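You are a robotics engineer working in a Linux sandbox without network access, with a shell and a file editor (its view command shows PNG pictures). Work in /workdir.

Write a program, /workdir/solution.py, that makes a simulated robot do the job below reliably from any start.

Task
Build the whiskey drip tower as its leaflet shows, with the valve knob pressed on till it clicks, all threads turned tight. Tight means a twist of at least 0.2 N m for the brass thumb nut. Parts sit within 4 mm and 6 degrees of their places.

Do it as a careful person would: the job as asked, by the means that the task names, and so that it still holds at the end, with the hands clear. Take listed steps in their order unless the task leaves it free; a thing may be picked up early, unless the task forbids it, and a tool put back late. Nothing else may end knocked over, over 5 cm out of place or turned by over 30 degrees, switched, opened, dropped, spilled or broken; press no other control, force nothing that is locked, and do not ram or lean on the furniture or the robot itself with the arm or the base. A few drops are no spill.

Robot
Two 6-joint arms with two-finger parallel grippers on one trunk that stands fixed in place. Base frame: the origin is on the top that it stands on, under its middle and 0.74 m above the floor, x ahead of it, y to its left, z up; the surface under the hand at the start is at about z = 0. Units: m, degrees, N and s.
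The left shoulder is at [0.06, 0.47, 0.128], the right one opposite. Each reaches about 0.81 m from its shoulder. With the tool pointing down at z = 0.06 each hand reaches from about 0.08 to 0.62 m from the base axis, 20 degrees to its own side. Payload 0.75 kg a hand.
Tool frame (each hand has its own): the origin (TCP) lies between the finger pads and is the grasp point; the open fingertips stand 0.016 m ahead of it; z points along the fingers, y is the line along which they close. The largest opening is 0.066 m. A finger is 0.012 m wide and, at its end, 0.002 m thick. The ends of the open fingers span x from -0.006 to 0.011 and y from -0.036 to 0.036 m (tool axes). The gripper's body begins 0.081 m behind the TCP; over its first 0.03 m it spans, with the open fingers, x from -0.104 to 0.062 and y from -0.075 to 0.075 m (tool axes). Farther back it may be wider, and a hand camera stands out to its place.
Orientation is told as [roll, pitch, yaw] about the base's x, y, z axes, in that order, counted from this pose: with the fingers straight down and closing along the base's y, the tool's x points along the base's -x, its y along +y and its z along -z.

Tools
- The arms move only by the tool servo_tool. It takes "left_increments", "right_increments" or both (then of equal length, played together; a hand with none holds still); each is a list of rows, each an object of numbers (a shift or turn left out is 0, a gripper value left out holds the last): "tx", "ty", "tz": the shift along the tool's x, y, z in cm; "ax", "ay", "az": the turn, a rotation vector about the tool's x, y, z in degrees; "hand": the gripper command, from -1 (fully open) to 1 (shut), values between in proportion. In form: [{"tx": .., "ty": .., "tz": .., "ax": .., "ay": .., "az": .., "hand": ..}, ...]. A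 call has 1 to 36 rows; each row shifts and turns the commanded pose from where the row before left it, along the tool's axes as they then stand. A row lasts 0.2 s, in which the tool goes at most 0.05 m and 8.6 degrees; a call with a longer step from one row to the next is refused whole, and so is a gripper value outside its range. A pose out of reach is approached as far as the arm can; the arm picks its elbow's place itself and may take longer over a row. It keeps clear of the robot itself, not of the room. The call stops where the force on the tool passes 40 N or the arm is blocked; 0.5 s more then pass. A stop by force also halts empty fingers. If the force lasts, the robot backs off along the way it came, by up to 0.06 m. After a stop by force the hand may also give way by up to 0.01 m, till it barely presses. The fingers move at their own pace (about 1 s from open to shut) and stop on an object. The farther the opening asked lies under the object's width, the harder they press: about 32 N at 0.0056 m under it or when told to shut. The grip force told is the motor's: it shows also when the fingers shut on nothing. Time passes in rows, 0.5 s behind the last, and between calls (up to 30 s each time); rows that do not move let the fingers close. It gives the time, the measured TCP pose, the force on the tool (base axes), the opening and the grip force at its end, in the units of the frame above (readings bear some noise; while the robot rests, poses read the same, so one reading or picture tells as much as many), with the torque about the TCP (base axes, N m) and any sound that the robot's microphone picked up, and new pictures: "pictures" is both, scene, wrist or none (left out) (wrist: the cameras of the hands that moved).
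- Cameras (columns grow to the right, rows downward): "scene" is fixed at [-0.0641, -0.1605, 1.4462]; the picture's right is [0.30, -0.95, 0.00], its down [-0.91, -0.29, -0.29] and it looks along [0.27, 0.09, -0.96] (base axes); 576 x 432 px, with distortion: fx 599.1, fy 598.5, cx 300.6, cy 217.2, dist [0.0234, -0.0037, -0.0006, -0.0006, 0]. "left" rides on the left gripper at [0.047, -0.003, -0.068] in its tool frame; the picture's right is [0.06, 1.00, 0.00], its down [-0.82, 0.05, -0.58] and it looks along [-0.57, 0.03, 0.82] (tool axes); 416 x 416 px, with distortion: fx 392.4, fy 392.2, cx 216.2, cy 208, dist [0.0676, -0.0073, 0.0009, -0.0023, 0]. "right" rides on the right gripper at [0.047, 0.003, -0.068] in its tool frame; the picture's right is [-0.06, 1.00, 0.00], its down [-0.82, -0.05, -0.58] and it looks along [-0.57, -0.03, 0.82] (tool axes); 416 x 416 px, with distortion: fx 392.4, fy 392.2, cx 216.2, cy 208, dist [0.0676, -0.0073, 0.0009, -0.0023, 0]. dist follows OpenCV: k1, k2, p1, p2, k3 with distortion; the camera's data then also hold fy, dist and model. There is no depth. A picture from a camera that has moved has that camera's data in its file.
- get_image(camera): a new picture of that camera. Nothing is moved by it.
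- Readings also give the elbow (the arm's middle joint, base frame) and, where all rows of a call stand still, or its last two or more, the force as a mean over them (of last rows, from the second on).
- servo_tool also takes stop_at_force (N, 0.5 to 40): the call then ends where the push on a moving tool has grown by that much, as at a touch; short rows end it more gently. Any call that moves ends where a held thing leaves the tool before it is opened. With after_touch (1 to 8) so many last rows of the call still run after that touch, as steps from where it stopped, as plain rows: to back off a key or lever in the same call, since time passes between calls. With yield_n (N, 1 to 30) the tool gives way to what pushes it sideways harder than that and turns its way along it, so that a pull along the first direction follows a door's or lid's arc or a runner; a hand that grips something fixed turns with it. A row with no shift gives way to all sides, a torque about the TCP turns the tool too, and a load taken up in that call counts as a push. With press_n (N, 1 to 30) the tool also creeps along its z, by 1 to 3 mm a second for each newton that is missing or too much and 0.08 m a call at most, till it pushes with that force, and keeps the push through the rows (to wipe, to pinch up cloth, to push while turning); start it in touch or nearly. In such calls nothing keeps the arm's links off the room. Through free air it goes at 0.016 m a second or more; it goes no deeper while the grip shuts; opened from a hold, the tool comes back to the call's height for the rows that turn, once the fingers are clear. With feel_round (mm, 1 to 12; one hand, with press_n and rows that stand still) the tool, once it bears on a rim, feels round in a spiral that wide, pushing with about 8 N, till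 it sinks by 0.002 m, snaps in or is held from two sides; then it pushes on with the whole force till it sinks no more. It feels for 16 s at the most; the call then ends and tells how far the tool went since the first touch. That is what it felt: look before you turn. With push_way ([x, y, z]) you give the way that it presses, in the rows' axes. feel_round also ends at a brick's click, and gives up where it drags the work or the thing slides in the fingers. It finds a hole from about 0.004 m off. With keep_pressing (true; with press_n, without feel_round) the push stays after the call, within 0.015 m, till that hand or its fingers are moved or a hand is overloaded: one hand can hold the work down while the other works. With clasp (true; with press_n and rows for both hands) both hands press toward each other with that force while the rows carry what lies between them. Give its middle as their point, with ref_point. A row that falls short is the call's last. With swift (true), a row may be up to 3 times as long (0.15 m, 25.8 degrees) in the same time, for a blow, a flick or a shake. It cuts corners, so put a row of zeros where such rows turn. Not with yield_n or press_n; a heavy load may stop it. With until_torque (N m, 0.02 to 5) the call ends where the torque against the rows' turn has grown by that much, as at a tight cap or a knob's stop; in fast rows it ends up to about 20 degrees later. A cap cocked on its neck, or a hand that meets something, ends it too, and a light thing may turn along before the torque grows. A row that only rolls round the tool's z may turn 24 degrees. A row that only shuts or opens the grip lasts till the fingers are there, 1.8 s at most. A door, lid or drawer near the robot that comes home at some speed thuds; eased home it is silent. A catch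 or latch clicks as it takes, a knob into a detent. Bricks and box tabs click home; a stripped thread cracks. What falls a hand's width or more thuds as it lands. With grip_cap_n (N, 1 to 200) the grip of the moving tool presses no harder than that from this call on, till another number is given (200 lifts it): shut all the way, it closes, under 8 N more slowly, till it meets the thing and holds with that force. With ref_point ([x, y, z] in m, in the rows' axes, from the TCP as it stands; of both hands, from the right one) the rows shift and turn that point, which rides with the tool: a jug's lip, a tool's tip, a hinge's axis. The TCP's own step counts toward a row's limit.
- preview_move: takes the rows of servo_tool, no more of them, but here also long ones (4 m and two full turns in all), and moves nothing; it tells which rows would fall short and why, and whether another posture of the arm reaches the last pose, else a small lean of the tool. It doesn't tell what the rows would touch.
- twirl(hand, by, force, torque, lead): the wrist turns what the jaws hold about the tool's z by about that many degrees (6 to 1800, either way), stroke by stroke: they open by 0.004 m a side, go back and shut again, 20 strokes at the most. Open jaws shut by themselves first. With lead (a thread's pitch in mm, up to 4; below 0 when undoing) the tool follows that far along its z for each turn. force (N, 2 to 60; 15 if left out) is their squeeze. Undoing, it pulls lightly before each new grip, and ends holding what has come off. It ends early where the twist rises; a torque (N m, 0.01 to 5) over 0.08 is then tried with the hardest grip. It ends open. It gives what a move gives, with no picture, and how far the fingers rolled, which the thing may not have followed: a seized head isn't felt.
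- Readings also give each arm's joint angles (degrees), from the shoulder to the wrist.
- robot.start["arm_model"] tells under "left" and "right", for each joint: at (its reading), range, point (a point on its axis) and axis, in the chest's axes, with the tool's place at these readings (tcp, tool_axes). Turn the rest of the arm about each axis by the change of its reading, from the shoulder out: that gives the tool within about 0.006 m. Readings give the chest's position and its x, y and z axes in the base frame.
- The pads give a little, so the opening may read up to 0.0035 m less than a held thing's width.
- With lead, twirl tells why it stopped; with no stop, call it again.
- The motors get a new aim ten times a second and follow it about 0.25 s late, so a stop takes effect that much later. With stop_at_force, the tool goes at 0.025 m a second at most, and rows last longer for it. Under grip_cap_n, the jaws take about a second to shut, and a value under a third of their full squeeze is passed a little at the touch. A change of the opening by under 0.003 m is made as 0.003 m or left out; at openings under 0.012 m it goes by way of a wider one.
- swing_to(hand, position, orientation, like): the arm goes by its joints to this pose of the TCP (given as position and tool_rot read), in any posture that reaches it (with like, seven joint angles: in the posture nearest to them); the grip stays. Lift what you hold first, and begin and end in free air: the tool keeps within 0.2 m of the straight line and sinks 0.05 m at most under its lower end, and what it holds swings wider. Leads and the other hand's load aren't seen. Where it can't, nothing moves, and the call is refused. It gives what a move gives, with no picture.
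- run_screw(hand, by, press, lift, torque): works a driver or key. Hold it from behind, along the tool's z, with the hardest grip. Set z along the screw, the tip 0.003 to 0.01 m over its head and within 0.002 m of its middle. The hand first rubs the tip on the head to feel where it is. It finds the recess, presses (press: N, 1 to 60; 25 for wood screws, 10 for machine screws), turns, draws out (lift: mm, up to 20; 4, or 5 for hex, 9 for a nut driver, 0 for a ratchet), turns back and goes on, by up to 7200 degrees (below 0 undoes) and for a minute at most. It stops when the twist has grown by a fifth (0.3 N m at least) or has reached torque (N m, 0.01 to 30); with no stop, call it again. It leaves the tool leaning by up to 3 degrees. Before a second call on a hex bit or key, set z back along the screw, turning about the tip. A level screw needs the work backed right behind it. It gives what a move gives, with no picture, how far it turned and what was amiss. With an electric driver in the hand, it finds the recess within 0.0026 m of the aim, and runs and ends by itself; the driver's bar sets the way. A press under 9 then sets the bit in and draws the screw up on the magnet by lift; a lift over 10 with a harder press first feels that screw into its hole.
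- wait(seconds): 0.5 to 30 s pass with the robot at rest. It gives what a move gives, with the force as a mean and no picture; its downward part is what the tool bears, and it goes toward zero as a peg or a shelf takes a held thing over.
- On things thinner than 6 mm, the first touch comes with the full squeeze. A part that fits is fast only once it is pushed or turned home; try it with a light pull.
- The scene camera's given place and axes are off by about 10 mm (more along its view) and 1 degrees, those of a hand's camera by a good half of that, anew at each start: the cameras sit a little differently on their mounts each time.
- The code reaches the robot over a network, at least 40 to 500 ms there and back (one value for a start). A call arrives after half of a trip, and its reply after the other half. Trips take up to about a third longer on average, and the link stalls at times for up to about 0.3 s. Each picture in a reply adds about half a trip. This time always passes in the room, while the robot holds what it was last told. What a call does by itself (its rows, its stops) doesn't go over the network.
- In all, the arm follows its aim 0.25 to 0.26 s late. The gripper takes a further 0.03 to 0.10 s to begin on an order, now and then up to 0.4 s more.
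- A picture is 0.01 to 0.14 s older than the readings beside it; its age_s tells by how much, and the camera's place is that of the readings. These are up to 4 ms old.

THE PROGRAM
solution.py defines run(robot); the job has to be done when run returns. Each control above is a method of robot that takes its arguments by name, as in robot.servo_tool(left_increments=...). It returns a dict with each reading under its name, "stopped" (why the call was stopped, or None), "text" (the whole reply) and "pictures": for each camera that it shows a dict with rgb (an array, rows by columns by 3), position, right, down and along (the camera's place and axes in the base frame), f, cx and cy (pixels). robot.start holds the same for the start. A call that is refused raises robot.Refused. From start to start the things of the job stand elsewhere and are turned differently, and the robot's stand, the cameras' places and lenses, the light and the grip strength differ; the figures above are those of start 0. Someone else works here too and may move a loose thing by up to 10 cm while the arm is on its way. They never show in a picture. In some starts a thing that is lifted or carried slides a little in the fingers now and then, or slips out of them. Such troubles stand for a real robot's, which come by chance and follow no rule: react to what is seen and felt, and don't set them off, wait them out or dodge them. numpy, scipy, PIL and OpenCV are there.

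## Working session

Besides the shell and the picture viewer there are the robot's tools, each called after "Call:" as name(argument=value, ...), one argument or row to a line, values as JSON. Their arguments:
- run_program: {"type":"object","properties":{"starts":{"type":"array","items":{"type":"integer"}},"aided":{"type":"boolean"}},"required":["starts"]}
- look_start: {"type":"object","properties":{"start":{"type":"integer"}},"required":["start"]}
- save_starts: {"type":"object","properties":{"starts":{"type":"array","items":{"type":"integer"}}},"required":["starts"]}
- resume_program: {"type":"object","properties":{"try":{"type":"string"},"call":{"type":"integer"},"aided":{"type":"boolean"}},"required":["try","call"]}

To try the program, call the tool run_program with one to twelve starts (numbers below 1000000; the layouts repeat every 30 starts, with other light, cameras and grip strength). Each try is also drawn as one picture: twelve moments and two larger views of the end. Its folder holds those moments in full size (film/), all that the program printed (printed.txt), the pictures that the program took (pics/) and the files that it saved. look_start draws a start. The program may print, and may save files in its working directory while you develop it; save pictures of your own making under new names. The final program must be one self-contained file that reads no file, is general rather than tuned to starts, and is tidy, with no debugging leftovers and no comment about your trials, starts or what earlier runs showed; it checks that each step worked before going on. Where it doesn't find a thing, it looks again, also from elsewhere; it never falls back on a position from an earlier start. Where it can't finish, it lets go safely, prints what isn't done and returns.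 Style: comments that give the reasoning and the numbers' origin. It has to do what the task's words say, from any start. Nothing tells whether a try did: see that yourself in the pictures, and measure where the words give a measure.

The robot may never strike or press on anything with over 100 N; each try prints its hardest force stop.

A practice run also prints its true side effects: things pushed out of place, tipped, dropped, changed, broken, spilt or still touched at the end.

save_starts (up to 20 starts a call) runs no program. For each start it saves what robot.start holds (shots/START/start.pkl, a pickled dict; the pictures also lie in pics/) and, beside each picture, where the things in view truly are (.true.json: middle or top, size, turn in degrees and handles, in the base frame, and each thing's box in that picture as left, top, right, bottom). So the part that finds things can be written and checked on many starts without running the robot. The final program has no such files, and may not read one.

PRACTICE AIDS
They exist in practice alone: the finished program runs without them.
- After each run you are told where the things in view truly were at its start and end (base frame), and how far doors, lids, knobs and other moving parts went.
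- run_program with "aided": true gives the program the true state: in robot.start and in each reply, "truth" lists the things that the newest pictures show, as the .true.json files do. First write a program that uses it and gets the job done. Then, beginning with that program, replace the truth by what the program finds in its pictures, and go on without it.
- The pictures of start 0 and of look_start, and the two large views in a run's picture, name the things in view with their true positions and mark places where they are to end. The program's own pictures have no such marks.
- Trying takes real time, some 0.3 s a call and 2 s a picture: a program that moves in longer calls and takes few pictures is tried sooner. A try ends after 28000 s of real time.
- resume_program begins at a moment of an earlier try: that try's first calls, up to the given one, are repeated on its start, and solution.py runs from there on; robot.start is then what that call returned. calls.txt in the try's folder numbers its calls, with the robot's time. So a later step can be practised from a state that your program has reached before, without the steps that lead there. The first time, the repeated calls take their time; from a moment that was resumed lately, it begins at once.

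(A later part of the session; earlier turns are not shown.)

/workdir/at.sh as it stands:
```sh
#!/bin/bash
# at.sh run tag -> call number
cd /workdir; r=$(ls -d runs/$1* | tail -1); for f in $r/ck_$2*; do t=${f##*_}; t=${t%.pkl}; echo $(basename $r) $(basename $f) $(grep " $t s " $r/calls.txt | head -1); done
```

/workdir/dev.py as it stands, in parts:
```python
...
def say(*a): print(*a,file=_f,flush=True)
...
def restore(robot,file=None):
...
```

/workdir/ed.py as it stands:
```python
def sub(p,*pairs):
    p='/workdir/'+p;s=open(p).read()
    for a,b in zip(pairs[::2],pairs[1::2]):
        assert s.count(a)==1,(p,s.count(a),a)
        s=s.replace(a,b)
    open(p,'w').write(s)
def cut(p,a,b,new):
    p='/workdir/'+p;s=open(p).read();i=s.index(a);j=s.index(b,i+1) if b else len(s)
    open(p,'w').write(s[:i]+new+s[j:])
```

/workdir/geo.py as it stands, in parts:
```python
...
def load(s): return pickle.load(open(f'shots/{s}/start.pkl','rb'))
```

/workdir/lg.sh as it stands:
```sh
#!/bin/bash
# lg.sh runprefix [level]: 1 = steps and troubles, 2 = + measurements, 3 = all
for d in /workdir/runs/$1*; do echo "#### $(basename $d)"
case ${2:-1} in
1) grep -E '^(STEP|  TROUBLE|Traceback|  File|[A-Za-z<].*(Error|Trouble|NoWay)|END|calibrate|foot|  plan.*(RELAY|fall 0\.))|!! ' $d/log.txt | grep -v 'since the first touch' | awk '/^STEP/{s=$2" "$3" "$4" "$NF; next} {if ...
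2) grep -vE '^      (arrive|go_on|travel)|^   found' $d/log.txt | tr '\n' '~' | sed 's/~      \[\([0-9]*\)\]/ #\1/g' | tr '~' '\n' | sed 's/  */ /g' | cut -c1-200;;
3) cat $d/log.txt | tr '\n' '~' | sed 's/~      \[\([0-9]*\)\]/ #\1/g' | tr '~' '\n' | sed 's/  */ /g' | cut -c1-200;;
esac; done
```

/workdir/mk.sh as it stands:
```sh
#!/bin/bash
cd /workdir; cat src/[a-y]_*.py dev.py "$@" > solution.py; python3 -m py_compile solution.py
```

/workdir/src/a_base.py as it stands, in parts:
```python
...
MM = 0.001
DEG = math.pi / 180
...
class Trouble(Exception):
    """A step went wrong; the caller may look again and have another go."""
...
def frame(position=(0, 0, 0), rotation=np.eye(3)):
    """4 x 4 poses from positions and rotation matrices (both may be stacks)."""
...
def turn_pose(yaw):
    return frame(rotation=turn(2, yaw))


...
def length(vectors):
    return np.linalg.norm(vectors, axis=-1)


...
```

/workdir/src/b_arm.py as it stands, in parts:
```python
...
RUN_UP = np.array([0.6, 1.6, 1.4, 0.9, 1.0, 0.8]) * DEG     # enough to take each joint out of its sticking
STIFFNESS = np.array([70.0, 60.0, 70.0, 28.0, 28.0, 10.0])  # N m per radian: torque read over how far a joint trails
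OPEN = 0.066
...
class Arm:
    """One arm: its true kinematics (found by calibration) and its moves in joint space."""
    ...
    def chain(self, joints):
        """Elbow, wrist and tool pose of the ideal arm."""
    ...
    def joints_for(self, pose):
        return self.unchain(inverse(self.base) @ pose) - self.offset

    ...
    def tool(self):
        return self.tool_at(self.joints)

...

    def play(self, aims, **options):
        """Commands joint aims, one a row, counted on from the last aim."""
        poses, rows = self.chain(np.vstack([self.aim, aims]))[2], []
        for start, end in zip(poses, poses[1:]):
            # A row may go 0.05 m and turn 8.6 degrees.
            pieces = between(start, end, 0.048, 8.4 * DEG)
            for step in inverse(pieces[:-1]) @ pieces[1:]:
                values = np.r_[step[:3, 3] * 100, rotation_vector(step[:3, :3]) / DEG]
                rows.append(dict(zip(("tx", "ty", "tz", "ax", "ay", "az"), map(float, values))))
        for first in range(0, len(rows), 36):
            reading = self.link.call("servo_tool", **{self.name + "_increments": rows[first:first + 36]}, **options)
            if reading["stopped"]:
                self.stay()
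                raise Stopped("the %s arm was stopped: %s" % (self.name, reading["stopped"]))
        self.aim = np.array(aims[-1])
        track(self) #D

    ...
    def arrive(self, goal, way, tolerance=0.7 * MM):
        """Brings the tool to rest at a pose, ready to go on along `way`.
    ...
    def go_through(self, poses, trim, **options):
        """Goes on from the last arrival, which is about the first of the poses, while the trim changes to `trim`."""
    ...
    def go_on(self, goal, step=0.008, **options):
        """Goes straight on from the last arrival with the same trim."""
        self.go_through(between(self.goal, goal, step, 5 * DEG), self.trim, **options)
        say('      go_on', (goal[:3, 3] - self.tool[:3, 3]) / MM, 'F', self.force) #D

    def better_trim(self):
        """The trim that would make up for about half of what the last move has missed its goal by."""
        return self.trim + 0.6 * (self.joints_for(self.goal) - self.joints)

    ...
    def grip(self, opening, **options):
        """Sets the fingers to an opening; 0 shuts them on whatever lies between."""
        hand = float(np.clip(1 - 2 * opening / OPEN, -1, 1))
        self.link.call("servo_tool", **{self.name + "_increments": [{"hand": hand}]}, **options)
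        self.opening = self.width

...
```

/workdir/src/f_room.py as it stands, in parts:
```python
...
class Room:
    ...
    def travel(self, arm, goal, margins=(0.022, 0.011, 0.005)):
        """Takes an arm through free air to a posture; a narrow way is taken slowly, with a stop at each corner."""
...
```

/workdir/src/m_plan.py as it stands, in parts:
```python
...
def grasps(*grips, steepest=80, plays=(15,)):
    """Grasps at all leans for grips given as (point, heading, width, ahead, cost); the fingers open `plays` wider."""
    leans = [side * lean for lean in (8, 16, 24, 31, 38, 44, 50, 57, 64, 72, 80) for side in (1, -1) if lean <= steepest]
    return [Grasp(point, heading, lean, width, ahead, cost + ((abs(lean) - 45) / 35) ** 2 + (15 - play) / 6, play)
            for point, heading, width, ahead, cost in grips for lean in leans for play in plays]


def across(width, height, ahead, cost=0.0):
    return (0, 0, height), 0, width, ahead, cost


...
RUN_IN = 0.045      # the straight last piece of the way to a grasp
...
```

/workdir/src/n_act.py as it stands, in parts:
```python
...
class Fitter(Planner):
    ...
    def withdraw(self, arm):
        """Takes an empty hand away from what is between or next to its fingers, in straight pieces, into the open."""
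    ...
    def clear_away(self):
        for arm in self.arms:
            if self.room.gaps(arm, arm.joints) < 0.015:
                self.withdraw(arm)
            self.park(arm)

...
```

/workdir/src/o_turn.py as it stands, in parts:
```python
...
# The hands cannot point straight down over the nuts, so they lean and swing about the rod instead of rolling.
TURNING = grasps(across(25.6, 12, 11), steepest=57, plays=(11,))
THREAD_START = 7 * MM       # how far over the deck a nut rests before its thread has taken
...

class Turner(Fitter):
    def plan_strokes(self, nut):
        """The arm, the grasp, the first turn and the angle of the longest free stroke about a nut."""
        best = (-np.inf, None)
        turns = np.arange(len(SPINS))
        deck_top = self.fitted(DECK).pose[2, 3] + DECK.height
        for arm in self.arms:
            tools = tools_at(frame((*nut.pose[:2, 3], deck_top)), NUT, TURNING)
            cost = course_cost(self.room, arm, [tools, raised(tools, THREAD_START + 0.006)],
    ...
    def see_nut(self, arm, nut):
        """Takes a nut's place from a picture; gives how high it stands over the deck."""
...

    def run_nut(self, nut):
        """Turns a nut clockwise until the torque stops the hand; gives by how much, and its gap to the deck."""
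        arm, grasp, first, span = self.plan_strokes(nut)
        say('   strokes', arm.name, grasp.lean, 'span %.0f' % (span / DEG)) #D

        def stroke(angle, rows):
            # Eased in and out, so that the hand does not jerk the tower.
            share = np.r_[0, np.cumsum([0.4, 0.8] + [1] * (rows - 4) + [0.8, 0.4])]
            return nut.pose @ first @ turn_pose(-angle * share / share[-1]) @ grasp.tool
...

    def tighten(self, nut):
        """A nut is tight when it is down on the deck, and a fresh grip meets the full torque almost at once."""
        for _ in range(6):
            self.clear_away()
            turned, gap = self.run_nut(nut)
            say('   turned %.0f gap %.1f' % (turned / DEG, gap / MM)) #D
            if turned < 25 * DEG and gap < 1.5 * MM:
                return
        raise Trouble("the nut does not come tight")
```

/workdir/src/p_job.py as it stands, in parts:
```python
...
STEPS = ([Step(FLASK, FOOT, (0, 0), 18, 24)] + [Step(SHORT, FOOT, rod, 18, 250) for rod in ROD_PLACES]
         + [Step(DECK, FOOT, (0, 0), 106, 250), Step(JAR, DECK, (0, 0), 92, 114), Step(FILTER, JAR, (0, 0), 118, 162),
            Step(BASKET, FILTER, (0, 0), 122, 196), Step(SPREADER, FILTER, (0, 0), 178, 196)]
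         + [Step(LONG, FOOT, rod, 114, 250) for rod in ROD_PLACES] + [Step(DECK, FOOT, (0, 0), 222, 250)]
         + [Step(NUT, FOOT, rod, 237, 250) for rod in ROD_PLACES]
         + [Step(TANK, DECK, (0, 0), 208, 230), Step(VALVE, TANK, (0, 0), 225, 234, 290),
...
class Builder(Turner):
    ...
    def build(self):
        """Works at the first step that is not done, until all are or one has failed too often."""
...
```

```bash
cd /workdir; ls runs | tail -12; cat runs/033*/log.txt | cut -c1-170 | head -100
```

```text
025_start6
026_start6
027_start6
028_start6
029_start6
030_start6
031_start6
032_start6
033_start6
034_start6
035_start6
036_start6
restore ../032_start6/ck_done12_1511.1.pkl
t: 1925.9
left_position: [0.4547, 0.0365, 0.2452]
left_tool_rot: [-2.6, -40.1, 3.5]
left_wrist_force: [-4.2, 6.9, -3.8]
left_moment: [-0.09, 0.01, -0.09]
left_grip_width: 0.0367
left_grip_force: 0.1
left_joint angles: [58.4, 32.6, 0.0, 48.0, -33.9, 77.7, 61.8]
left_elbow: [0.1709, 0.29, 0.3491]
right_position: [0.321, -0.4098, 0.3305]
right_tool_rot: [4.1, -9.3, 2.3]
right_wrist_force: [2.4, 0.8, 1.7]
right_moment: [0.08, -0.07, 0.02]
right_grip_width: 0.066
right_grip_force: 0.1
right_joint angles: [11.1, -20.6, 0.0, 91.7, 2.6, 99.2, 9.0]
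right_elbow: [0.011, -0.48, 0.43]
left joints allow a turn about the tool's z of: [230.0, -110.0]
chest position: [0.0, 0.0, 0.128]
chest axes: [[1.0, 0.0, 0.0], [0.0, 1.0, 0.0], [0.0, 0.0, 1.0]]
   nut [-0.28  1.76  0.16] z 230.2 gap 0.6 0.73 0.56
      [1]
      arrive [-1.55  2.01  6.95]
      arrive [-0.67 -0.75  0.76]
      arrive [0.17 1.18 2.34]
      arrive [-0.15 -0.79 -2.73]
      go_on [-0.81 -1.24 -2.06] F [ 0.2 -1.2  1.7]
cmd 3 got 2.3 [0.09, 0.14, 0.09] [ 5.5 -8.8  2.7] [ 0.16  0.15 -1.31] w 24.4 [-0.22 -1.32  0.63  0.32 -0.58 -0.68]
cmd 6 got 5.3 [0.06, 0.1, 0.09] [ 5.4 -9.   0.9] [ 0.17  0.1  -1.46] w 24.4 [-0.21 -1.39  0.8   0.25 -0.73 -0.59]
cmd 9 got 8.2 [0.04, 0.0, 0.11] [ 5.7 -8.4  1. ] [ 0.26  0.18 -1.44] w 24.4 [-0.18 -1.43  0.92  0.15 -0.85 -0.56]
cmd 12 got 11.2 [0.08, 0.06, 0.06] [ 5.7 -8.6  0.7] [ 0.31  0.36 -1.33] w 24.4 [-0.15 -1.33  0.81  0.09 -0.76 -0.58]
cmd 15 got 14.5 [0.12, -0.04, 0.14] [ 7.  -8.9  0.5] [ 0.32  0.46 -1.38] w 24.4 [-0.08 -1.22  0.65 -0.08 -0.58 -0.33]
cmd 18 got 17.2 [0.13, 0.11, 0.09] [ 6.4 -9.4  1.1] [ 0.21  0.17 -1.42] w 24.4 [-0.23 -1.21  0.52  0.41 -0.5  -0.86]
cmd 21 got 20.2 [0.15, 0.06, 0.12] [ 5.2 -9.   0. ] [ 0.3   0.19 -1.49] w 24.4 [-0.24 -1.27  0.63  0.43 -0.61 -0.89]
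cmd 24 got 23.3 [0.14, 0.04, 0.1] [ 5.7 -8.   0.1] [ 0.27  0.6  -1.2 ] w 24.4 [-0.2  -1.13  0.47  0.38 -0.5  -0.72]
cmd 27 got 26.3 [0.13, 0.02, 0.17] [ 7.2 -7.9  1. ] [ 0.34  0.68 -1.24] w 24.3 [-0.17 -1.15  0.55  0.31 -0.59 -0.62]
cmd 30 got 29.2 [0.09, -0.01, 0.13] [ 6.6 -9.3  0.5] [ 0.29  0.57 -1.46] w 24.3 [-0.24 -1.18  0.55  0.54 -0.62 -0.95]
cmd 33 got 32.3 [0.1, -0.04, 0.14] [ 6.6 -9.3  0.6] [ 0.32  0.66 -1.44] w 24.3 [-0.21 -1.08  0.35  0.5  -0.37 -0.9 ]
cmd 36 got 35.3 [0.18, 0.0, 0.18] [ 6.3 -8.9  0.7] [ 0.36  0.74 -1.3 ] w 24.3 [-0.14 -1.1   0.48  0.25 -0.5  -0.68]
cmd 39 got 38.3 [0.25, 0.02, 0.2] [ 6.8 -9.1  0.3] [ 0.31  0.66 -1.38] w 24.3 [-0.13 -1.16  0.62  0.15 -0.67 -0.7 ]
cmd 42 got 41.0 [0.15, -0.03, 0.18] [ 6.9 -8.8  0.4] [-0.01  0.63 -1.26] w 24.2 [-0.2  -1.24  0.87  0.3  -1.07 -1.12]
cmd 45 got 44.0 [0.19, -0.03, 0.23] [ 6.9 -7.3  0.9] [ 0.19  1.   -1.31] w 24.2 [-0.15 -1.06  0.47  0.34 -0.59 -1.13]
cmd 48 got 46.8 [0.07, -0.06, 0.25] [ 6.6 -6.2 -0.3] [ 0.12  1.14 -1.38] w 24.2 [-0.2  -0.99  0.33  0.55 -0.44 -1.5 ]
cmd 51 got 49.9 [0.06, -0.16, 0.3] [-4.2  3.6 -3.9] [ 0.04  1.13 -1.26] w 24.3 [-0.16  0.54 -0.29  0.4  -0.18 -1.38]
cmd 54 got 52.7 [0.07, -0.18, 0.37] [-4.8  2.9 -3.6] [-0.26  1.59 -1.41] w 24.3 [-0.14  0.68 -0.56  0.36 -0.01 -1.53]
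cmd 57 got 55.8 [0.04, -0.22, 0.4] [-3.8  1.3 -3.6] [-0.36  1.79 -1.22] w 24.4 [-0.08  0.67 -0.46  0.19 -0.21 -1.42]
cmd 60 got 58.8 [0.06, -0.24, 0.4] [-4.5  2.9 -4.3] [-0.56  1.78 -1.29] w 24.4 [-0.1   0.64 -0.39  0.27 -0.34 -1.47]
cmd 63 got 61.5 [0.02, -0.17, 0.39] [-6.7  4.3 -2.5] [-0.37  2.21 -1.16] w 24.5 [-0.13  0.88 -0.82  0.41  0.19 -1.74]
cmd 66 got 64.7 [0.01, -0.19, 0.34] [-3.9  1.1 -4.2] [-0.32  2.16 -0.92] w 24.8 [-0.08  0.89 -0.85  0.21  0.22 -1.4 ]
cmd 69 got 67.9 [0.01, -0.13, 0.29] [-6.4  4.2 -4. ] [-0.26  2.35 -0.92] w 24.8 [ 0.    0.74 -0.51  0.14 -0.26 -1.25]
cmd 72 got 71.1 [0.03, -0.14, 0.24] [-6.1  3.6 -4.1] [-0.11  2.7  -1.05] w 24.8 [ 0.08  0.73 -0.51  0.03 -0.34 -0.94]
cmd 75 got 74.2 [0.01, -0.07, 0.19] [-4.   2.4 -3.9] [ 0.27  2.23 -0.99] w 24.8 [ 0.02  0.66 -0.38  0.21 -0.28 -0.86]
cmd 78 got 77.4 [0.01, -0.17, 0.14] [-5.3  3.4 -4.3] [ 0.25  2.97 -0.82] w 24.5 [ 0.06  0.81 -0.58  0.23 -0.21 -0.44]
cmd 81 got 80.5 [0.0, -0.12, 0.11] [-7.6  5.9 -3.8] [ 0.41  3.2  -0.84] w 24.3 [ 0.11  0.75 -0.46  0.2  -0.37 -0.41]
cmd 84 got 83.2 [0.03, -0.15, 0.27] [-6.4  2.4 -4.3] [ 0.32  3.16 -0.83] w 24.2 [ 0.19  0.8  -0.66 -0.14 -0.25 -0.69]
cmd 87 got 85.6 [0.04, -0.14, 0.32] [-7.3  4.5 -3.8] [ 0.37  2.88 -0.79] w 24.2 [ 0.06  0.97 -0.88  0.18  0.11 -1.31]
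cmd 90 got 88.9 [0.05, -0.2, 0.44] [-8.   5.4 -3.6] [ 0.72  3.14 -0.92] w 24.3 [ 0.18  0.75 -0.53  0.   -0.29 -1.2 ]
   nut [ 0.65  0.97 -0.08] z 230.1 gap 0.6 0.71 0.57
      [2]
   nut [-0.7  -0.91 -0.18] z 229.9 gap 0.6 0.71 0.59
      [3]
      arrive [-0.79  0.16 -1.02]
      arrive [-1.57 -0.85  1.65]
      arrive [0.45 0.31 3.61]
      arrive [-0.64  0.38 -4.01]
      go_on [ 0.09 -0.89  0.81] F [-3.4  5.1 -2.1]
cmd 3 got 2.3 [0.26, 0.1, 0.39] [ 5.9 -9.3  2.1] [ 0.3   0.33 -0.35] w 24.6 [-0.   -0.89  0.1  -0.25 -0.17 -1.14]
cmd 6 got 4.9 [0.14, 0.06, 0.38] [ 5.5 -9.9  1.4] [ 0.13  0.37 -0.3 ] w 24.8 [-0.05 -1.2   0.74 -0.3  -0.83 -1.27]
cmd 9 got 7.9 [0.19, 0.04, 0.35] [  5.4 -10.1   0.7] [ 0.11  0.17 -0.37] w 24.8 [-0.06 -1.35  1.05 -0.37 -1.11 -1.08]
cmd 12 got 11.2 [0.08, 0.02, 0.28] [ 5.8 -8.8  1.4] [-0.17  0.39 -0.21] w 24.8 [-0.17 -0.87  0.03  0.2  -0.27 -1.35]
cmd 15 got 14.5 [0.14, 0.05, 0.21] [ 5.3 -9.1  1.1] [-0.57  0.51 -0.15] w 24.8 [-0.03 -0.69 -0.11 -0.36 -0.09 -0.83]
cmd 18 got 17.5 [0.17, 0.09, 0.22] [ 6.3 -8.5  0.4] [-0.13  0.36 -0.15] w 24.8 [-0.11 -1.04  0.51 -0.15 -0.72 -0.6 ]
cmd 21 got 20.7 [0.17, 0.08, 0.17] [ 5.2 -7.7  0.9] [-0.55  0.84 -0.21] w 24.4 [-0.12 -0.88  0.25 -0.09 -0.63 -0.38]
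cmd 24 got 23.5 [0.15, 0.08, 0.23] [ 4.4 -5.9 -0.4] [-0.08  0.47 -0.19] w 24.3 [-0.14 -1.    0.43  0.01 -0.69 -0.68]
cmd 27 got 26.6 [0.05, 0.19, 0.11] [ 5.9 -8.4  1.2] [ 0.02  0.44 -0.16] w 24.3 [ 0.01 -0.79  0.05 -0.36 -0.13 -0.58]
cmd 30 got 28.9 [0.26, 0.06, 0.44] [ 3.7 -6.1  0.4] [ 0.32  0.5  -0.19] w 24.3 [-0.06 -0.99  0.42 -0.13 -0.59 -1.39]
cmd 33 got 31.8 [0.16, 0.1, 0.39] [ 4.2 -5.9  0.6] [ 0.05  0.7  -0.14] w 24.5 [-0.08 -0.85  0.17 -0.02 -0.39 -1.7 ]
cmd 36 got 34.9 [0.17, 0.09, 0.29] [ 2.5 -5.6  0.4] [-0.21  0.88  0.08] w 24.8 [-0.01 -0.82  0.23 -0.37 -0.52 -1.34]
cmd 39 got 37.7 [0.16, 0.05, 0.3] [ 5.  -7.4 -0.1] [-0.15  0.92  0.2 ] w 24.8 [-0.2  -0.75  0.03  0.48 -0.32 -1.97]
cmd 42 got 41.2 [0.17, 0.04, 0.23] [ 5.7 -6.6  0.9] [0.26 0.65 0.03] w 24.8 [-0.04 -0.86  0.21 -0.13 -0.37 -1.02]
cmd 45 got 44.2 [0.12, 0.02, 0.2] [ 3.4 -5.3  0.1] [0.   1.08 0.26] w 24.8 [-0.06 -0.73  0.04 -0.   -0.3  -1.16]
   nut [0.13 0.73 0.18] z 230.1 gap 1.0 0.73 0.76
      [4]
   nut [-0.44 -0.89 -0.27] z 229.8 gap 0.9 0.74 0.54
      [5]
      arrive [-0.39 -0.33 -1.14]
      arrive [-0.37  0.35  4.43]
      arrive [-1.   -0.83 -5.15]
      arrive [0.81 1.23 3.35]
      go_on [ 0.07 -0.93  1.79] F [-3.2  4.7 -1. ]
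cmd 3 got 2.2 [0.26, 0.08, 0.41] [ 4.  -7.4  1.6] [-0.37  0.32 -1.47] w 24.3 [ 0.04 -1.    0.9  -0.41 -0.76 -0.84]
cmd 6 got 4.9 [0.22, 0.1, 0.47] [ 4.1 -9.1  0.8] [-0.35  0.25 -1.44] w 24.6 [-0.04 -1.05  0.95 -0.19 -0.85 -1.16]
cmd 9 got 8.0 [0.15, 0.04, 0.39] [ 4.  -7.4  2. ] [ 0.33  0.43 -1.57] w 24.8 [ 0.11 -1.07  1.07 -0.53 -0.84 -0.87]
cmd 12 got 11.2 [0.17, 0.04, 0.34] [ 5.5 -8.1  0.9] [ 0.48  0.39 -1.59] w 24.8 [ 0.06 -1.04  0.95 -0.28 -0.75 -0.8 ]
cmd 15 got 14.1 [0.13, 0.07, 0.32] [ 4.4 -8.5  2.2] [ 0.99  0.1  -1.53] w 24.8 [ 0.12 -1.09  1.06 -0.4  -0.69 -0.83]
cmd 18 got 17.4 [0.08, 0.03, 0.25] [ 4.9 -7.2  1.9] [ 0.88  0.13 -1.47] w 24.8 [ 0.13 -0.98  0.89 -0.43 -0.54 -0.53]
cmd 21 got 20.2 [0.11, 0.01, 0.17] [ 4.  -6.8  0.2] [ 0.58  0.54 -1.43] w 24.8 [ 0.1  -0.92  0.83 -0.35 -0.66 -0.77]
cmd 24 got 23.8 [0.1, 0.04, 0.1] [ 3.3 -5.2  1.7] [ 0.42  0.81 -1.54] w 24.5 [ 0.16 -0.7   0.44 -0.43 -0.29 -0.22]
cmd 27 got 26.5 [0.16, 0.03, 0.23] [ 5.4 -7.8  0.7] [ 0.68  0.67 -1.55] w 24.4 [ 0.14 -0.76  0.52 -0.33 -0.32 -0.55]
```

```bash
cd /workdir; ./lg.sh 032 3 | grep -nE 'stroke|nut|dry|STEP|stop|turned' | cut -c1-190 | tail -75
```

```text
91: nut [-0.02 0.08 -0.38] z 236.2 gap 6.5 0.69 0.63 #22
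92: stroke [-0.27 0.25 -0.53] [-1.17 -0.42 -0.81] w 24.8 [-0.01, 0.08, -0.01] [0.04, -0.24, 0.07] [-1. 0.7 2.3] [-6.4 4. -2.6]
93: nut [-0.24 0.13 -0.3 ] z 235.9 gap 6.3 0.74 0.65 #23
94: stroke [-1.04 -0.09 -0.8 ] [-1.4 -0.52 -0.99] w 24.8 [0.08, 0.15, 0.04] [-0.12, -0.27, 0.12] [ 0.8 -2.1 5.4] [-2.3 2.8 -2.7]
95: nut [ 0.31 0.1 -0.27] z 235.6 gap 6.1 0.72 0.60 #24
96: stroke [ 0.71 -0.3 0.08] [-1.03 -1.95 0.09] w 24.8 [0.01, 0.07, 0.02] [0.03, -0.24, 0.08] [-2.1 3.6 -1. ] [-7.2 5.3 -2.4]
97: nut [-0.07 0.19 -0.39] z 235.2 gap 5.4 0.77 0.62 #25
98: stroke [ 0.18 0.29 -1.16] [-1.21 -1.04 -0.99] w 24.8 [0.0, -0.04, -0.02] [-0.03, -0.21, 0.1] [-1.7 0.9 2.9] [-4.9 3.6 -2.2]
99: nut [ 0.21 0.3 -0.05] z 235.2 gap 5.5 0.73 0.62 #26
100: stroke [ 0.04 -0.29 0.23] [-1.16 -1.78 0.12] w 24.8 [0.06, 0.1, 0.05] [0.05, -0.22, 0.11] [-0.6 2.4 -0.5] [-6.3 5. -1.8]
101: nut [-0.07 -0.09 -0.69] z 234.5 gap 4.9 0.75 0.57 #27
102: stroke [-0.22 -0.54 -0.36] [-1.18 -1.25 -0.64] w 24.8 [0.05, 0.0, -0.03] [0.05, -0.26, 0.12] [-3. 4.8 -0.5] [-6.2 5.6 -0.1]
103: nut [0.32 0.15 0.02] z 234.5 gap 4.8 0.76 0.56 #28
104: stroke [1.36 1.09 0.42] [-1.06 -2.02 0.2 ] w 24.8 [0.04, 0.03, 0.03] [0.12, -0.17, 0.13] [-0.8 1.7 -0.7] [-6.9 7.4 -2.1]
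105: nut [ 0.01 -0.25 -0.57] z 233.9 gap 4.6 0.76 0.57 #29
106: stroke [-0.39 -0.29 -1.1 ] [-0.91 -1.55 -0.95] w 24.8 [0.0, 0.0, -0.02] [0.03, -0.18, 0.14] [-3.2 5. -0.2] [-4.5 2.9 -0.6]
107: nut [-0.06 0.07 -0.33] z 233.6 gap 4.4 0.73 0.57 #30
108: stroke [ 0.33 -0.1 -0.61] [-0.95 -1.59 -0.73] w 24.9 [-0.14, -0.09, -0.1] [0.08, -0.2, 0.1] [-4.3 7.3 -0.8] [-6.2 5.8 -0.1]
109: nut [ 0.02 0.15 -0. ] z 233.6 gap 4.0 0.69 0.58 #31
110: stroke [-0.42 -0.11 -0.24] [-1.07 -0.85 -0.24] w 24.8 [-0.1, -0.07, -0.06] [-0.09, -0.26, 0.13] [-4.7 6.7 -0.5] [-2.8 1.2 -0.1]
111: nut [-0.19 -0.05 -0.5 ] z 233.1 gap 3.8 0.70 0.53 #32
112: stroke [ 0.36 -0.47 -0.41] [-1.17 -2.2 -0.79] w 24.9 [-0.12, -0.03, -0.1] [0.01, -0.2, 0.13] [-2.8 6.2 0.5] [-5.5 4.6 0. ]
113: nut [ 0.09 0.44 -0.44] z 232.6 gap 3.4 0.72 0.56 #33
114: stroke [ 0.32 0.17 -0.05] [-1.04 -0.96 -0.62] w 24.8 [-0.17, -0.01, -0.1] [-0.09, -0.26, 0.09] [-3.6 5.3 -0.7] [-4.6 3.9 -0.2]
115: nut [ 0.41 -0.18 -0.18] z 232.5 gap 3.0 0.72 0.60 #34
116: stroke [-0.05 -0.82 -0.64] [-0.83 -1.24 -0.91] w 24.8 [0.0, -0.02, -0.05] [0.02, -0.24, 0.1] [-2.3 2.6 0.5] [-4.8 3.6 -0.9]
117: nut [-0.05 0.13 -0.39] z 232.1 gap 2.6 0.73 0.49 #35
118: stroke [ 0.12 -0.07 -0.02] [-0.85 -1.03 -0.39] w 24.8 [0.0, 0.02, -0.01] [-0.01, -0.22, 0.12] [-5.4 7.4 0.2] [-5.1 2.8 -0.8]
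119: nut [-0.04 0.06 -0.3 ] z 231.8 gap 2.4 0.72 0.51 #36
120: stroke [-0.25 -0.08 0.21] [-0.86 -0.16 -0.29] w 24.8 [-0.15, -0.09, -0.09] [0.05, -0.23, 0.14] [-3.9 7.4 0.1] [-5.2 3.8 -1.5]
121: nut [ 0.14 -0.14 -0.22] z 231.6 gap 1.9 0.73 0.58 #37
122: stroke [ 0.06 0.4 -0.07] [-0.81 -0.41 -0.06] w 24.8 [-0.15, -0.04, -0.08] [-0.05, -0.23, 0.1] [-4.4 8.7 -0.2] [-7.1 5.4 0.2]
123: nut [-0.11 0.03 -0.56] z 231.0 gap 1.7 0.71 0.59 #38
124: stroke [-0.88 -0.01 -0.68] [-0.98 -0.16 -0.95] w 24.8 [-0.15, 0.0, -0.11] [-0.03, -0.2, 0.05] [-3.7 6.7 0.1] [-7.4 5.9 1.4]
125: nut [ 0.33 0.8 -1.34] z 229.7 gap 1.3 0.73 0.56 #39
126: stroke [-0.03 0.46 -1.47] [-0.56 0.18 -1.78] w 24.6 [-0.16, 0.03, -0.08] [0.05, -0.08, 0.08] [-1.5 4.4 -0.3] [-5.4 4.9 -0.6]
127: nut [ 0.13 -0.66 0.62] z 230.3 gap 0.5 0.70 0.55 #40
128: stroke [-0.22 -0.02 0.68] [-0.24 -0.2 0.23] w 24.4 [0.01, 0.01, -0.08] [0.05, -0.1, 0.13] [-1.7 4.4 0.5] [-5.6 3.8 -0.4]
129: nut [-0.16 -0.11 -0.24] z 230.0 gap 0.8 0.69 0.51 #41
130: stroke [-0.2 0.5 0.77] [-0.83 -0.42 0.36] w 24.8 [0.1, 0.06, 0.09] [0.07, -0.21, 0.08] [-1.7 1.9 0.1] [-7.4 7.5 -0.6]
131: nut [-0.15 0.26 -0.12] z 229.9 gap 0.5 0.73 0.56 #42
132: stroke [-0.52 0.7 -0.88] [-0.69 -0.45 -1.26] w 24.8 [-0.05, 0.04, -0.02] [-0.03, -0.15, 0.22] [-2.6 5.9 -0.4] [-5.3 5. 0.3]
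133: nut [-0.23 -0.26 0.09] z 230.0 gap 0.6 0.72 0.60 #43
134: !! t=1949 stopped in row 3 (left hand): the torque grew by the amount asked; the commanded pose is now the measured one stopped in row 3 (left hand): the torque grew by the amount asked
135: stop after -1.0 [-0.07, -0.04, 0.0] [-0.14, -0.01, -0.14] [-3.1 5. 1. ] [-1.7 4.3 -2.1]
137: turned 2191 gap 0.6
138: strokes left -44 span 97
139: nut [ 0.02 -0.12 -0.01] z 230.0 gap 0.6 0.78 0.78 #44
143: dry [-2.33 -2.19 0.07]
144: dry [0.37 0.09 0.1 ]
145: dry [-0.22 -1.13 -0.24]
146: dry [ 1.06 -0.49 0.09]
147: nut [-0.09 0.24 -0.03] z 230.0 gap 0.8 0.74 0.57 #45
148: stroke [ 0.97 -0.25 0.05] [-5.61 -8.96 -2.04] w 21.5 [0.03, 0.15, 0.04] [0.08, -0.09, 0.1] [-0.1 -1. 0.9] [-10.5 11.7 0.3]
149: nut [4.67 0.35 0.73] z 230.7 gap 0.2 0.64 0.16 #46
152: !! t=2025 stopped in row 20 (left hand): the held thing left the tool; the commanded pose is now the measured one stopped in row 20 (left hand): the held thing left the tool; the comman
153: stop after -40.8 [0.14, -0.01, 0.11] [0.06, 0.1, -0.02] [-2.7 4.3 0.3] [ 1.3 -1.2 0.4]
155: turned 116 gap 0.2
156: strokes left -44 span 90
157: nut [0.49 1.09 2.4 ] z 233.1 gap 0.5 0.32 0.30 #47
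158: TROUBLE the nut does not show on its rod
160:STEP 13 brass thumb nut t=2038
161: strokes left -44 span 90
162: nut [0.56 0.47 2.47] z 233.2 gap 2.8 0.38 0.23 #48
163: TROUBLE the nut does not show on its rod
165:STEP 13 brass thumb nut t=2050
166: strokes left -44 span 90
167: nut [0.49 0.77 2.49] z 233.2 gap 4.8 0.35 0.19 #49
168: TROUBLE the nut does not show on its rod
219: turned, gap = self.run_nut(nut)
233: File "solution.py", line 2096, in run_nut
234: self.see_nut(arm, nut)
248: File "solution.py", line 2079, in see_nut
249: raise Trouble("the nut does not show on its rod")
250:<run_path>.Trouble: the nut does not show on its rod
```

```bash
cd /workdir; cat > t21.py <<'E'
import pickle,sys,numpy as np
exec(''.join(open('src/'+f).read() for f in ('a_base.py','b_arm.py')))
np.set_printoptions(precision=2,suppress=True,linewidth=200)
T=pickle.load(open(sys.argv[1],'rb'))
out=[]
for t,n,aim,q,F,M,l in T:
    a=Arm.__new__(Arm);a.side=1. if n=='right' else -1.;a.shoulder=np.array([0.06,-0.47*a.side,0.128])
    P=a.chain(q)[2];r=-0.011*P[:3,2]
    out.append((t,np.degrees(np.arctan2(P[1,2],P[0,2])),M[2],(M+np.cross(r,F))[2]))
for o in out: 
    if float(sys.argv[2])<o[0]<float(sys.argv[3]): print('%.0f:%.0f %.2f %.2f'%o,end=' | ')
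E
python3 t21.py runs/033_start6/track.pkl 0 9999; echo; echo; python3 t21.py runs/032_start6/track.pkl 1600 1950
```

```text
1930:-1 -0.07 -0.06 | 1932:0 -0.02 -0.02 | 1935:-1 0.10 0.11 | 1938:-0 0.07 0.09 | 1940:-1 0.00 -0.00 | 1942:-1 0.10 0.11 | 1944:-3 0.09 0.15 | 1946:-7 0.09 0.15 | 1947:-10 0.11 0.16 | 1948:-13 0.06 0.11 | 1950:-16 0.14 0.19 | 1951:-19 0.09 0.14 | 1952:-22 0.12 0.17 | 1954:-26 0.10 0.13 | 1955:-29 0.17 0.20 | 1956:-32 0.13 0.16 | 1957:-35 0.14 0.17 | 1958:-38 0.18 0.20 | 1960:-42 0.20 0.22 | 1961:-45 0.18 0.19 | 1962:-48 0.23 0.23 | 1964:-51 0.25 0.24 | 1965:-54 0.30 0.31 | 1966:-57 0.37 0.39 | 1968:-60 0.40 0.42 | 1969:-63 0.40 0.42 | 1970:-66 0.39 0.42 | 1972:-69 0.34 0.37 | 1973:-72 0.29 0.33 | 1974:-75 0.24 0.28 | 1976:-78 0.19 0.22 | 1977:-81 0.14 0.18 | 1978:-84 0.11 0.17 | 1980:-87 0.27 0.32 | 1981:-89 0.32 0.38 | 1982:-93 0.44 0.51 | 1988:-1 -0.06 -0.12 | 1990:-1 -0.04 -0.03 | 1993:-0 0.00 -0.00 | 1995:-0 0.05 0.04 | 1998:0 -0.03 -0.06 | 2001:-1 -0.05 -0.07 | 2002:-0 0.00 -0.04 | 2005:-4 0.39 0.45 | 2006:-7 0.38 0.45 | 2008:-10 0.35 0.41 | 2009:-13 0.28 0.33 | 2010:-17 0.21 0.26 | 2012:-20 0.22 0.26 | 2013:-23 0.17 0.21 | 2014:-26 0.23 0.25 | 2016:-30 0.11 0.14 | 2017:-32 0.44 0.46 | 2018:-36 0.39 0.41 | 2020:-39 0.29 0.31 | 2021:-41 0.30 0.32 | 2022:-45 0.23 0.23 | 2023:-48 0.20 0.21 | 2029:-1 -0.07 -0.12 | 2032:-1 -0.02 -0.00 | 2034:-1 0.10 0.11 | 2036:0 -0.02 -0.06 | 2039:-2 0.08 0.09 | 2042:0 0.03 0.01 | 2043:-0 0.07 0.04 | 2046:-3 0.41 0.46 | 2047:-6 0.47 0.53 | 2048:-10 0.39 0.44 | 2049:-13 0.34 0.39 | 2050:-16 0.32 0.37 | 2052:-20 0.25 0.29 | 2053:-23 0.17 0.20 | 2054:-26 0.10 0.12 | 2056:-29 0.23 0.26 | 2057:-32 0.25 0.27 | 2058:-35 0.36 0.39 | 2060:-39 0.42 0.44 | 2061:-42 0.32 0.33 | 2062:-45 0.32 0.32 | 2063:-48 0.19 0.19 | 2069:-1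 -0.09 -0.14 | 2071:-1 -0.02 -0.07 | 2077:27 0.08 0.08 | 2084:-140 0.03 0.08 | 

1601:-27 0.01 0.01 | 1607:-81 -0.04 -0.00 | 1611:-2 -0.09 -0.15 | 1614:-1 0.03 0.00 | 1617:-2 0.07 0.08 | 1619:0 0.05 0.04 | 1622:-1 0.12 0.12 | 1623:-0 0.08 0.08 | 1627:-93 0.05 0.10 | 1631:-1 -0.04 -0.09 | 1635:-93 0.10 0.15 | 1639:-1 -0.11 -0.16 | 1645:-92 0.07 0.12 | 1650:-1 -0.08 -0.13 | 1656:-92 0.13 0.19 | 1662:-1 -0.04 -0.09 | 1667:-92 0.13 0.19 | 1672:-1 -0.02 -0.07 | 1679:-92 0.12 0.16 | 1684:-0 -0.09 -0.14 | 1690:-92 0.07 0.12 | 1695:-1 -0.06 -0.11 | 1701:-92 0.12 0.14 | 1706:-1 -0.10 -0.15 | 1712:-92 0.08 0.14 | 1717:-1 -0.08 -0.13 | 1724:-92 0.10 0.14 | 1729:-1 -0.08 -0.13 | 1734:-92 0.11 0.16 | 1740:-1 -0.09 -0.13 | 1746:-92 0.12 0.17 | 1751:-1 -0.11 -0.16 | 1757:-92 0.13 0.19 | 1762:-1 -0.05 -0.10 | 1769:-92 0.14 0.18 | 1774:-1 -0.09 -0.14 | 1781:-92 0.10 0.15 | 1786:-1 -0.10 -0.16 | 1792:-92 0.13 0.15 | 1798:-1 -0.10 -0.15 | 1804:-92 0.13 0.18 | 1809:-0 -0.09 -0.14 | 1815:-92 0.09 0.13 | 1820:-1 -0.09 -0.13 | 1826:-92 0.10 0.14 | 1831:-1 -0.08 -0.13 | 1837:-92 0.12 0.16 | 1842:-1 -0.07 -0.12 | 1848:-92 0.14 0.18 | 1853:-1 -0.06 -0.11 | 1860:-92 0.10 0.16 | 1865:-1 -0.08 -0.13 | 1871:-92 0.05 0.11 | 1877:-1 -0.04 -0.08 | 1889:-78 0.08 0.11 | 1894:-1 -0.07 -0.13 | 1905:-77 0.13 0.17 | 1910:-1 -0.02 -0.07 | 1921:-78 0.08 0.13 | 1926:-1 -0.09 -0.14 | 1940:-78 0.22 0.25 | 1945:-0 -0.06 -0.10 | 
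```

```bash
cd /workdir; cp -r src src_bak3; cat > /tmp/e.py <<'E'
import sys;sys.path.insert(0,'/workdir')
from ed import *
sub('src/b_arm.py','np.array([70.0, 60.0, 70.0, 28.0, 28.0, 10.0])  # N m','np.array([290, 290, 310, 90, 115, 25])  # N m',
'''    def play(self, aims, **options):''','''    def twist_about(self, point):
        """The torque on the tool about the upright line through a point, friction included."""
        moment = self.link.reading[self.name + "_moment"]
        return (moment + np.cross(self.tool[:3, 3] - point, self.force))[2]

    def play(self, aims, **options):''')
cut('src/o_turn.py','TURNING = grasps','class Turner','''TURNING = grasps(across(25.6, 14, 8), steepest=57, plays=(11,))
THREAD_START = 7 * MM       # how far over the deck a nut rests before its thread has taken
NEARLY_DOWN = 1.6 * MM      # a nut that is down reads 0.5 to 1 mm over the deck; a turn takes it 1.25 mm
# The task asks for 0.2 N m. Past its seat a nut's twist grows by 0.01 N m a degree, until the pads slip at about 0.3.
TIGHT = 0.22


''')
cut('src/o_turn.py','    def run_nut(self, nut):',None,'''    def tighten(self, nut):
        """Runs a nut down its rod, stroke by stroke, until three readings have shown it tight."""
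        self.clear_away()
        arm, grasp, first, span = self.plan_strokes(nut)
        say('   strokes', arm.name, grasp.lean, 'span %.0f' % (span / DEG)) #D

        def tools(angles):
            return nut.pose @ first @ turn_pose(-angles) @ grasp.tool

        def swing(start, end, trim, **options):
            # Eased in and out, so that the hand does not jerk the tower.
            share = np.r_[0, np.cumsum([0.4, 0.8] + [1] * int(abs(end - start) / (7 * DEG) - 1.4) + [0.8, 0.4])]
            arm.go_through(tools(start + (end - start) * share / share[-1]), trim, **options)
            friction.append(abs(arm.twist_about(nut.middle)))
            say('      swing', (arm.goal[:3, 3] - arm.tool[:3, 3]) / MM, 'w %.1f twist %.2f' % (arm.width / MM, arm.twist_about(nut.middle)), arm.force) #D

        arm.grip(grasp.opening)
        self.room.travel(arm, arm.joints_for(tools(0) @ frame((0, 0, -RUN_IN))))
        self.see_nut(arm, nut)
        arm.arrive(tools(0) @ frame((0, 0, -0.028)), tools(0)[:3, 2])
        arm.go_on(tools(0))
        # Two strokes with open fingers show how the arm strays at either end, and the twist of its own friction.
        near = far = arm.better_trim()
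        friction, tight, turned, felt = [], 0, 0, 0
        for _ in range(2):
            swing(0, span, far)
            far = arm.better_trim()
            swing(span, 0, near)
            near = arm.better_trim()
        while turned < 9 * 2 * math.pi and felt < 2 * 2 * math.pi:
            gap = self.see_nut(arm, nut)
            if length((tools(0) - arm.tool)[:3, 3]) > 3 * MM:
                before = arm.trim
                arm.arrive(tools(0), tools(0)[:3, 2], 1.2 * MM)
                near, far = arm.trim, far + arm.trim - before
            arm.grip(0)
            if not -4.5 * MM < arm.width - grasp.width < 2 * MM:
                raise Trouble("the fingers did not close on the nut")
            if gap > NEARLY_DOWN and not tight:
                swing(0, span, far, until_torque=TIGHT)
                angle, far = span, arm.better_trim()
            else:
                # Pads that slip walk off the nut and drag the tower, so the last turn is felt out in small steps.
                angle = twist = 0
                began = (arm.goal - arm.tool)[:3, 3]
                while angle < span - 6 * DEG and tight < 3 and length(((arm.goal - arm.tool)[:3, 3] - began)[:2]) < 2.5 * MM:
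                    angles = angle + np.linspace(0, 3 if twist > 0.07 else 6, 3) * DEG
                    angle = angles[-1]
                    arm.go_through(tools(angles), near + (far - near) * angle / span)
                    twist = arm.twist_about(nut.middle) - np.median(friction)
                    tight += twist > TIGHT
                    say('      feel %.0f %.2f w %.1f' % (angle / DEG, twist, arm.width / MM), (arm.goal - arm.tool)[:3, 3] / MM) #D
                felt += angle
            turned += angle
            arm.grip(grasp.opening)
            if tight == 3:
                gap = self.see_nut(arm, nut)
                self.withdraw(arm)
                if gap > NEARLY_DOWN:
                    break
                return
            swing(angle, 0, near)
            near = arm.better_trim()
        raise Trouble("the nut does not come down tight")
''')
E
python3 /tmp/e.py; cat > e17.py <<'E'
TRIES=2
def run1(robot):
    b,x=restore(robot)
    for k in (13,14,15):
        b.secured.add(STEPS[k]);b.placed[STEPS[k]]=b.foot
    b.clear_away()
    b.build()
    b.clear_away()
E
./mk.sh e17.py; ./at.sh 032 done; ./at.sh 021 done; grep -n "heard" -r runs/*/log.txt | head -5
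```

```text
032_start6 ck_done11_1427.4.pkl 625 1427.4 s servo_tool
032_start6 ck_done12_1511.1.pkl 663 1511.1 s servo_tool
021_start7 ck_done0_382.8.pkl 151 382.8 s servo_tool
021_start7 ck_done1_501.4.pkl 202 501.4 s servo_tool
021_start7 ck_done2_633.2.pkl 254 633.2 s servo_tool
021_start7 ck_done3_811.4.pkl 332 811.4 s servo_tool
021_start7 ck_done4_912.6.pkl 377 912.6 s servo_tool
021_start7 ck_done5_1076.9.pkl 449 1076.9 s servo_tool
021_start7 ck_done6_1166.5.pkl 487 1166.5 s servo_tool
021_start7 ck_done7_1418.6.pkl 580 1418.6 s servo_tool
021_start7 ck_done_260.3.pkl 113 260.3 s servo_tool
runs/021_start22/log.txt:293:      !! t=965  heard: thud
runs/021_start7/log.txt:235:      !! t=950 stopped in row 5 (right hand): the held thing left the tool; the commanded pose is now the measured one heard: thud | stopped in row 5 (right hand): the held thing left the tool; the commanded pose is now the measured one
runs/021_start7/log.txt:411:      !! t=1562  heard: thud
runs/021_start7/log.txt:425:      !! t=1620  heard: thud
runs/029_start6/log.txt:195:      !! t=2306  heard: thud
```

Call:
resume_program(
  try="021_start6",
  call=574,
)

```text
start 6: the program ran to its end; ended at 1710 s after 184 calls; force stops 0; side effects: none; picture: runs/037_start6/film.png
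truly, at the start (base frame, m): tower foot middle [0.411, 0.016, 0.125], turned -77.0 degrees; catch flask middle [0.2, 0.033, 0.034], turned 88.0 degrees; short copper spacer middle [0.269, 0.194, 0.052], turned -90.0 degrees; long black spacer middle [0.319, 0.219, 0.062], turned -90.0 degrees; short copper spacer middle [0.269, 0.244, 0.052], turned -90.0 degrees; long black spacer middle [0.319, 0.269, 0.062], turned -90.0 degrees; short copper spacer middle [0.269, 0.294, 0.052], turned -90.0 degrees; long black spacer middle [0.319, 0.319, 0.062], turned -90.0 degrees; walnut tower deck middle [0.451, 0.386, 0.024], turned -90.0 degrees; walnut tower deck middle [0.451, 0.234, 0.024], turned -90.0 degrees; clear spice jar middle [0.297, -0.439, 0.035], turned -88.0 degrees; stem filter middle [0.553, -0.272, 0.045], turned -108.0 degrees; spice basket middle [0.259, -0.065, 0.028], turned 50.0 degrees; drip spreader middle [0.286, -0.309, 0.016], turned -42.0 degrees; amber whiskey tank middle [0.502, -0.335, 0.037], turned -155.0 degrees; valve rod middle [0.49, -0.27, 0.057], turned -90.0 degrees
truly, at the end (base frame, m): tower foot middle [0.411, 0.016, 0.125], turned -77.0 degrees; short copper spacer middle [0.356, 0.06, 0.062], turned -108.0 degrees; long black spacer middle [0.356, 0.06, 0.168], turned 133.0 degrees; short copper spacer middle [0.38, -0.048, 0.062], turned -148.0 degrees; long black spacer middle [0.38, -0.047, 0.168], turned 170.0 degrees; walnut tower deck middle [0.414, 0.017, 0.11], turned -77.0 degrees; walnut tower deck middle [0.413, 0.017, 0.226], turned -77.0 degrees; clear spice jar middle [0.407, 0.017, 0.127], turned 72.0 degrees; spice basket middle [0.406, 0.016, 0.15], turned 124.0 degrees; amber whiskey tank middle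 [0.405, 0.016, 0.249], turned -22.0 degrees; valve rod middle [0.311, -0.162, 0.014], turned -110.0 degrees; tank lid middle [0.508, -0.478, 0.01], turned 52.0 degrees; brass thumb nut middle [0.19, 0.475, 0.008], turned 48.0 degrees; brass thumb nut middle [0.247, 0.345, 0.016], turned -156.0 degrees; brass thumb nut middle [0.362, 0.235, 0.016], turned 82.0 degrees; valve knob middle [0.667, -0.252, 0.009], turned -69.0 degrees
```

```bash
cd /workdir; ./lg.sh 037 2 | tail -90
```

```text
 press [ 0.08 0.01 -0.01] F [2.8 1.7 4.1]
 press [-0.82 -1.58 -6.23] F [2.4 1.2 1.7]
 lowered to 1.8
 inspect [-0.47 1.02 -1.17] tilt 0.2 score 0.71 #19
== keep done16 1627.4 cpu 6 real 390
STEP 17 valve rod t=1627
 plan right lean -57 w 12.0 cost 0.4 fall 0 from [ 491.77 -270.05 10.37] 
 refit [-2.27 0.14 0.27] z 10.6 tilt 2.4 score 0.70 0.70 #20
 refit [-1.1 0.18 0.37] z 11.0 tilt 1.7 score 0.72 0.66 #21
 gripped 10.6 33.1 [ 0.1 0.43 -0.92]
 in hand [-0.77 -0.18 1.83] [ 0.93 -10.88 -1.33] score 0.53 0.61 #22
 TROUBLE the valve rod cannot be put there as it is held
== keep trouble 1667.2 cpu 6 real 421
STEP 17 valve rod t=1667
 in hand [ 0.13 0.11 -0.16] [-0.14 0.1 0.16] score 0.56 0.56 #23
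 press [-0.12 0.7 -2.84] F [-1. -0.7 4.4]
 refit [-2.58 0.3 0.11] z 6.7 tilt 2.7 score 0.19 0.20 #24
 TROUBLE the valve rod is not where it was
== keep trouble 1709.3 cpu 7 real 460
Traceback (most recent call last):
 File "solution.py", line 2349, in run
 try: run1(robot)
 



^^^^^^^
 File "solution.py", line 2359, in run1
 b.build()
 






^^
 File "solution.py", line 2280, in build
 self.empty_hands(troubled)
 















^^^^^^^^^^
 File "solution.py", line 2187, in empty_hands
 self.put_down(arm, min(self.free_places(arm.load), key=lambda place: self.best_tool(arm, place)[1]))
 












^^^^^^^^^^^^^^^^^^^^^^^^^^^^^^^^^^^^^^^^^^^^^^^^^^^^^^^^^^^^^^^^^^^^^^^^^^^^^^^^^^^^^^^
 File "solution.py", line 2017, in put_down
 self.refit(part, [arm.look()], 2 * MM)
 









^^^^^^^^^^^^^^^^^^^^^^^^^^^^
 File "solution.py", line 1794, in refit
 raise Trouble("the %s is not where it was" % part.shape.name)
<run_path>.Trouble: the valve rod is not where it was

END t=1709 real 460
```

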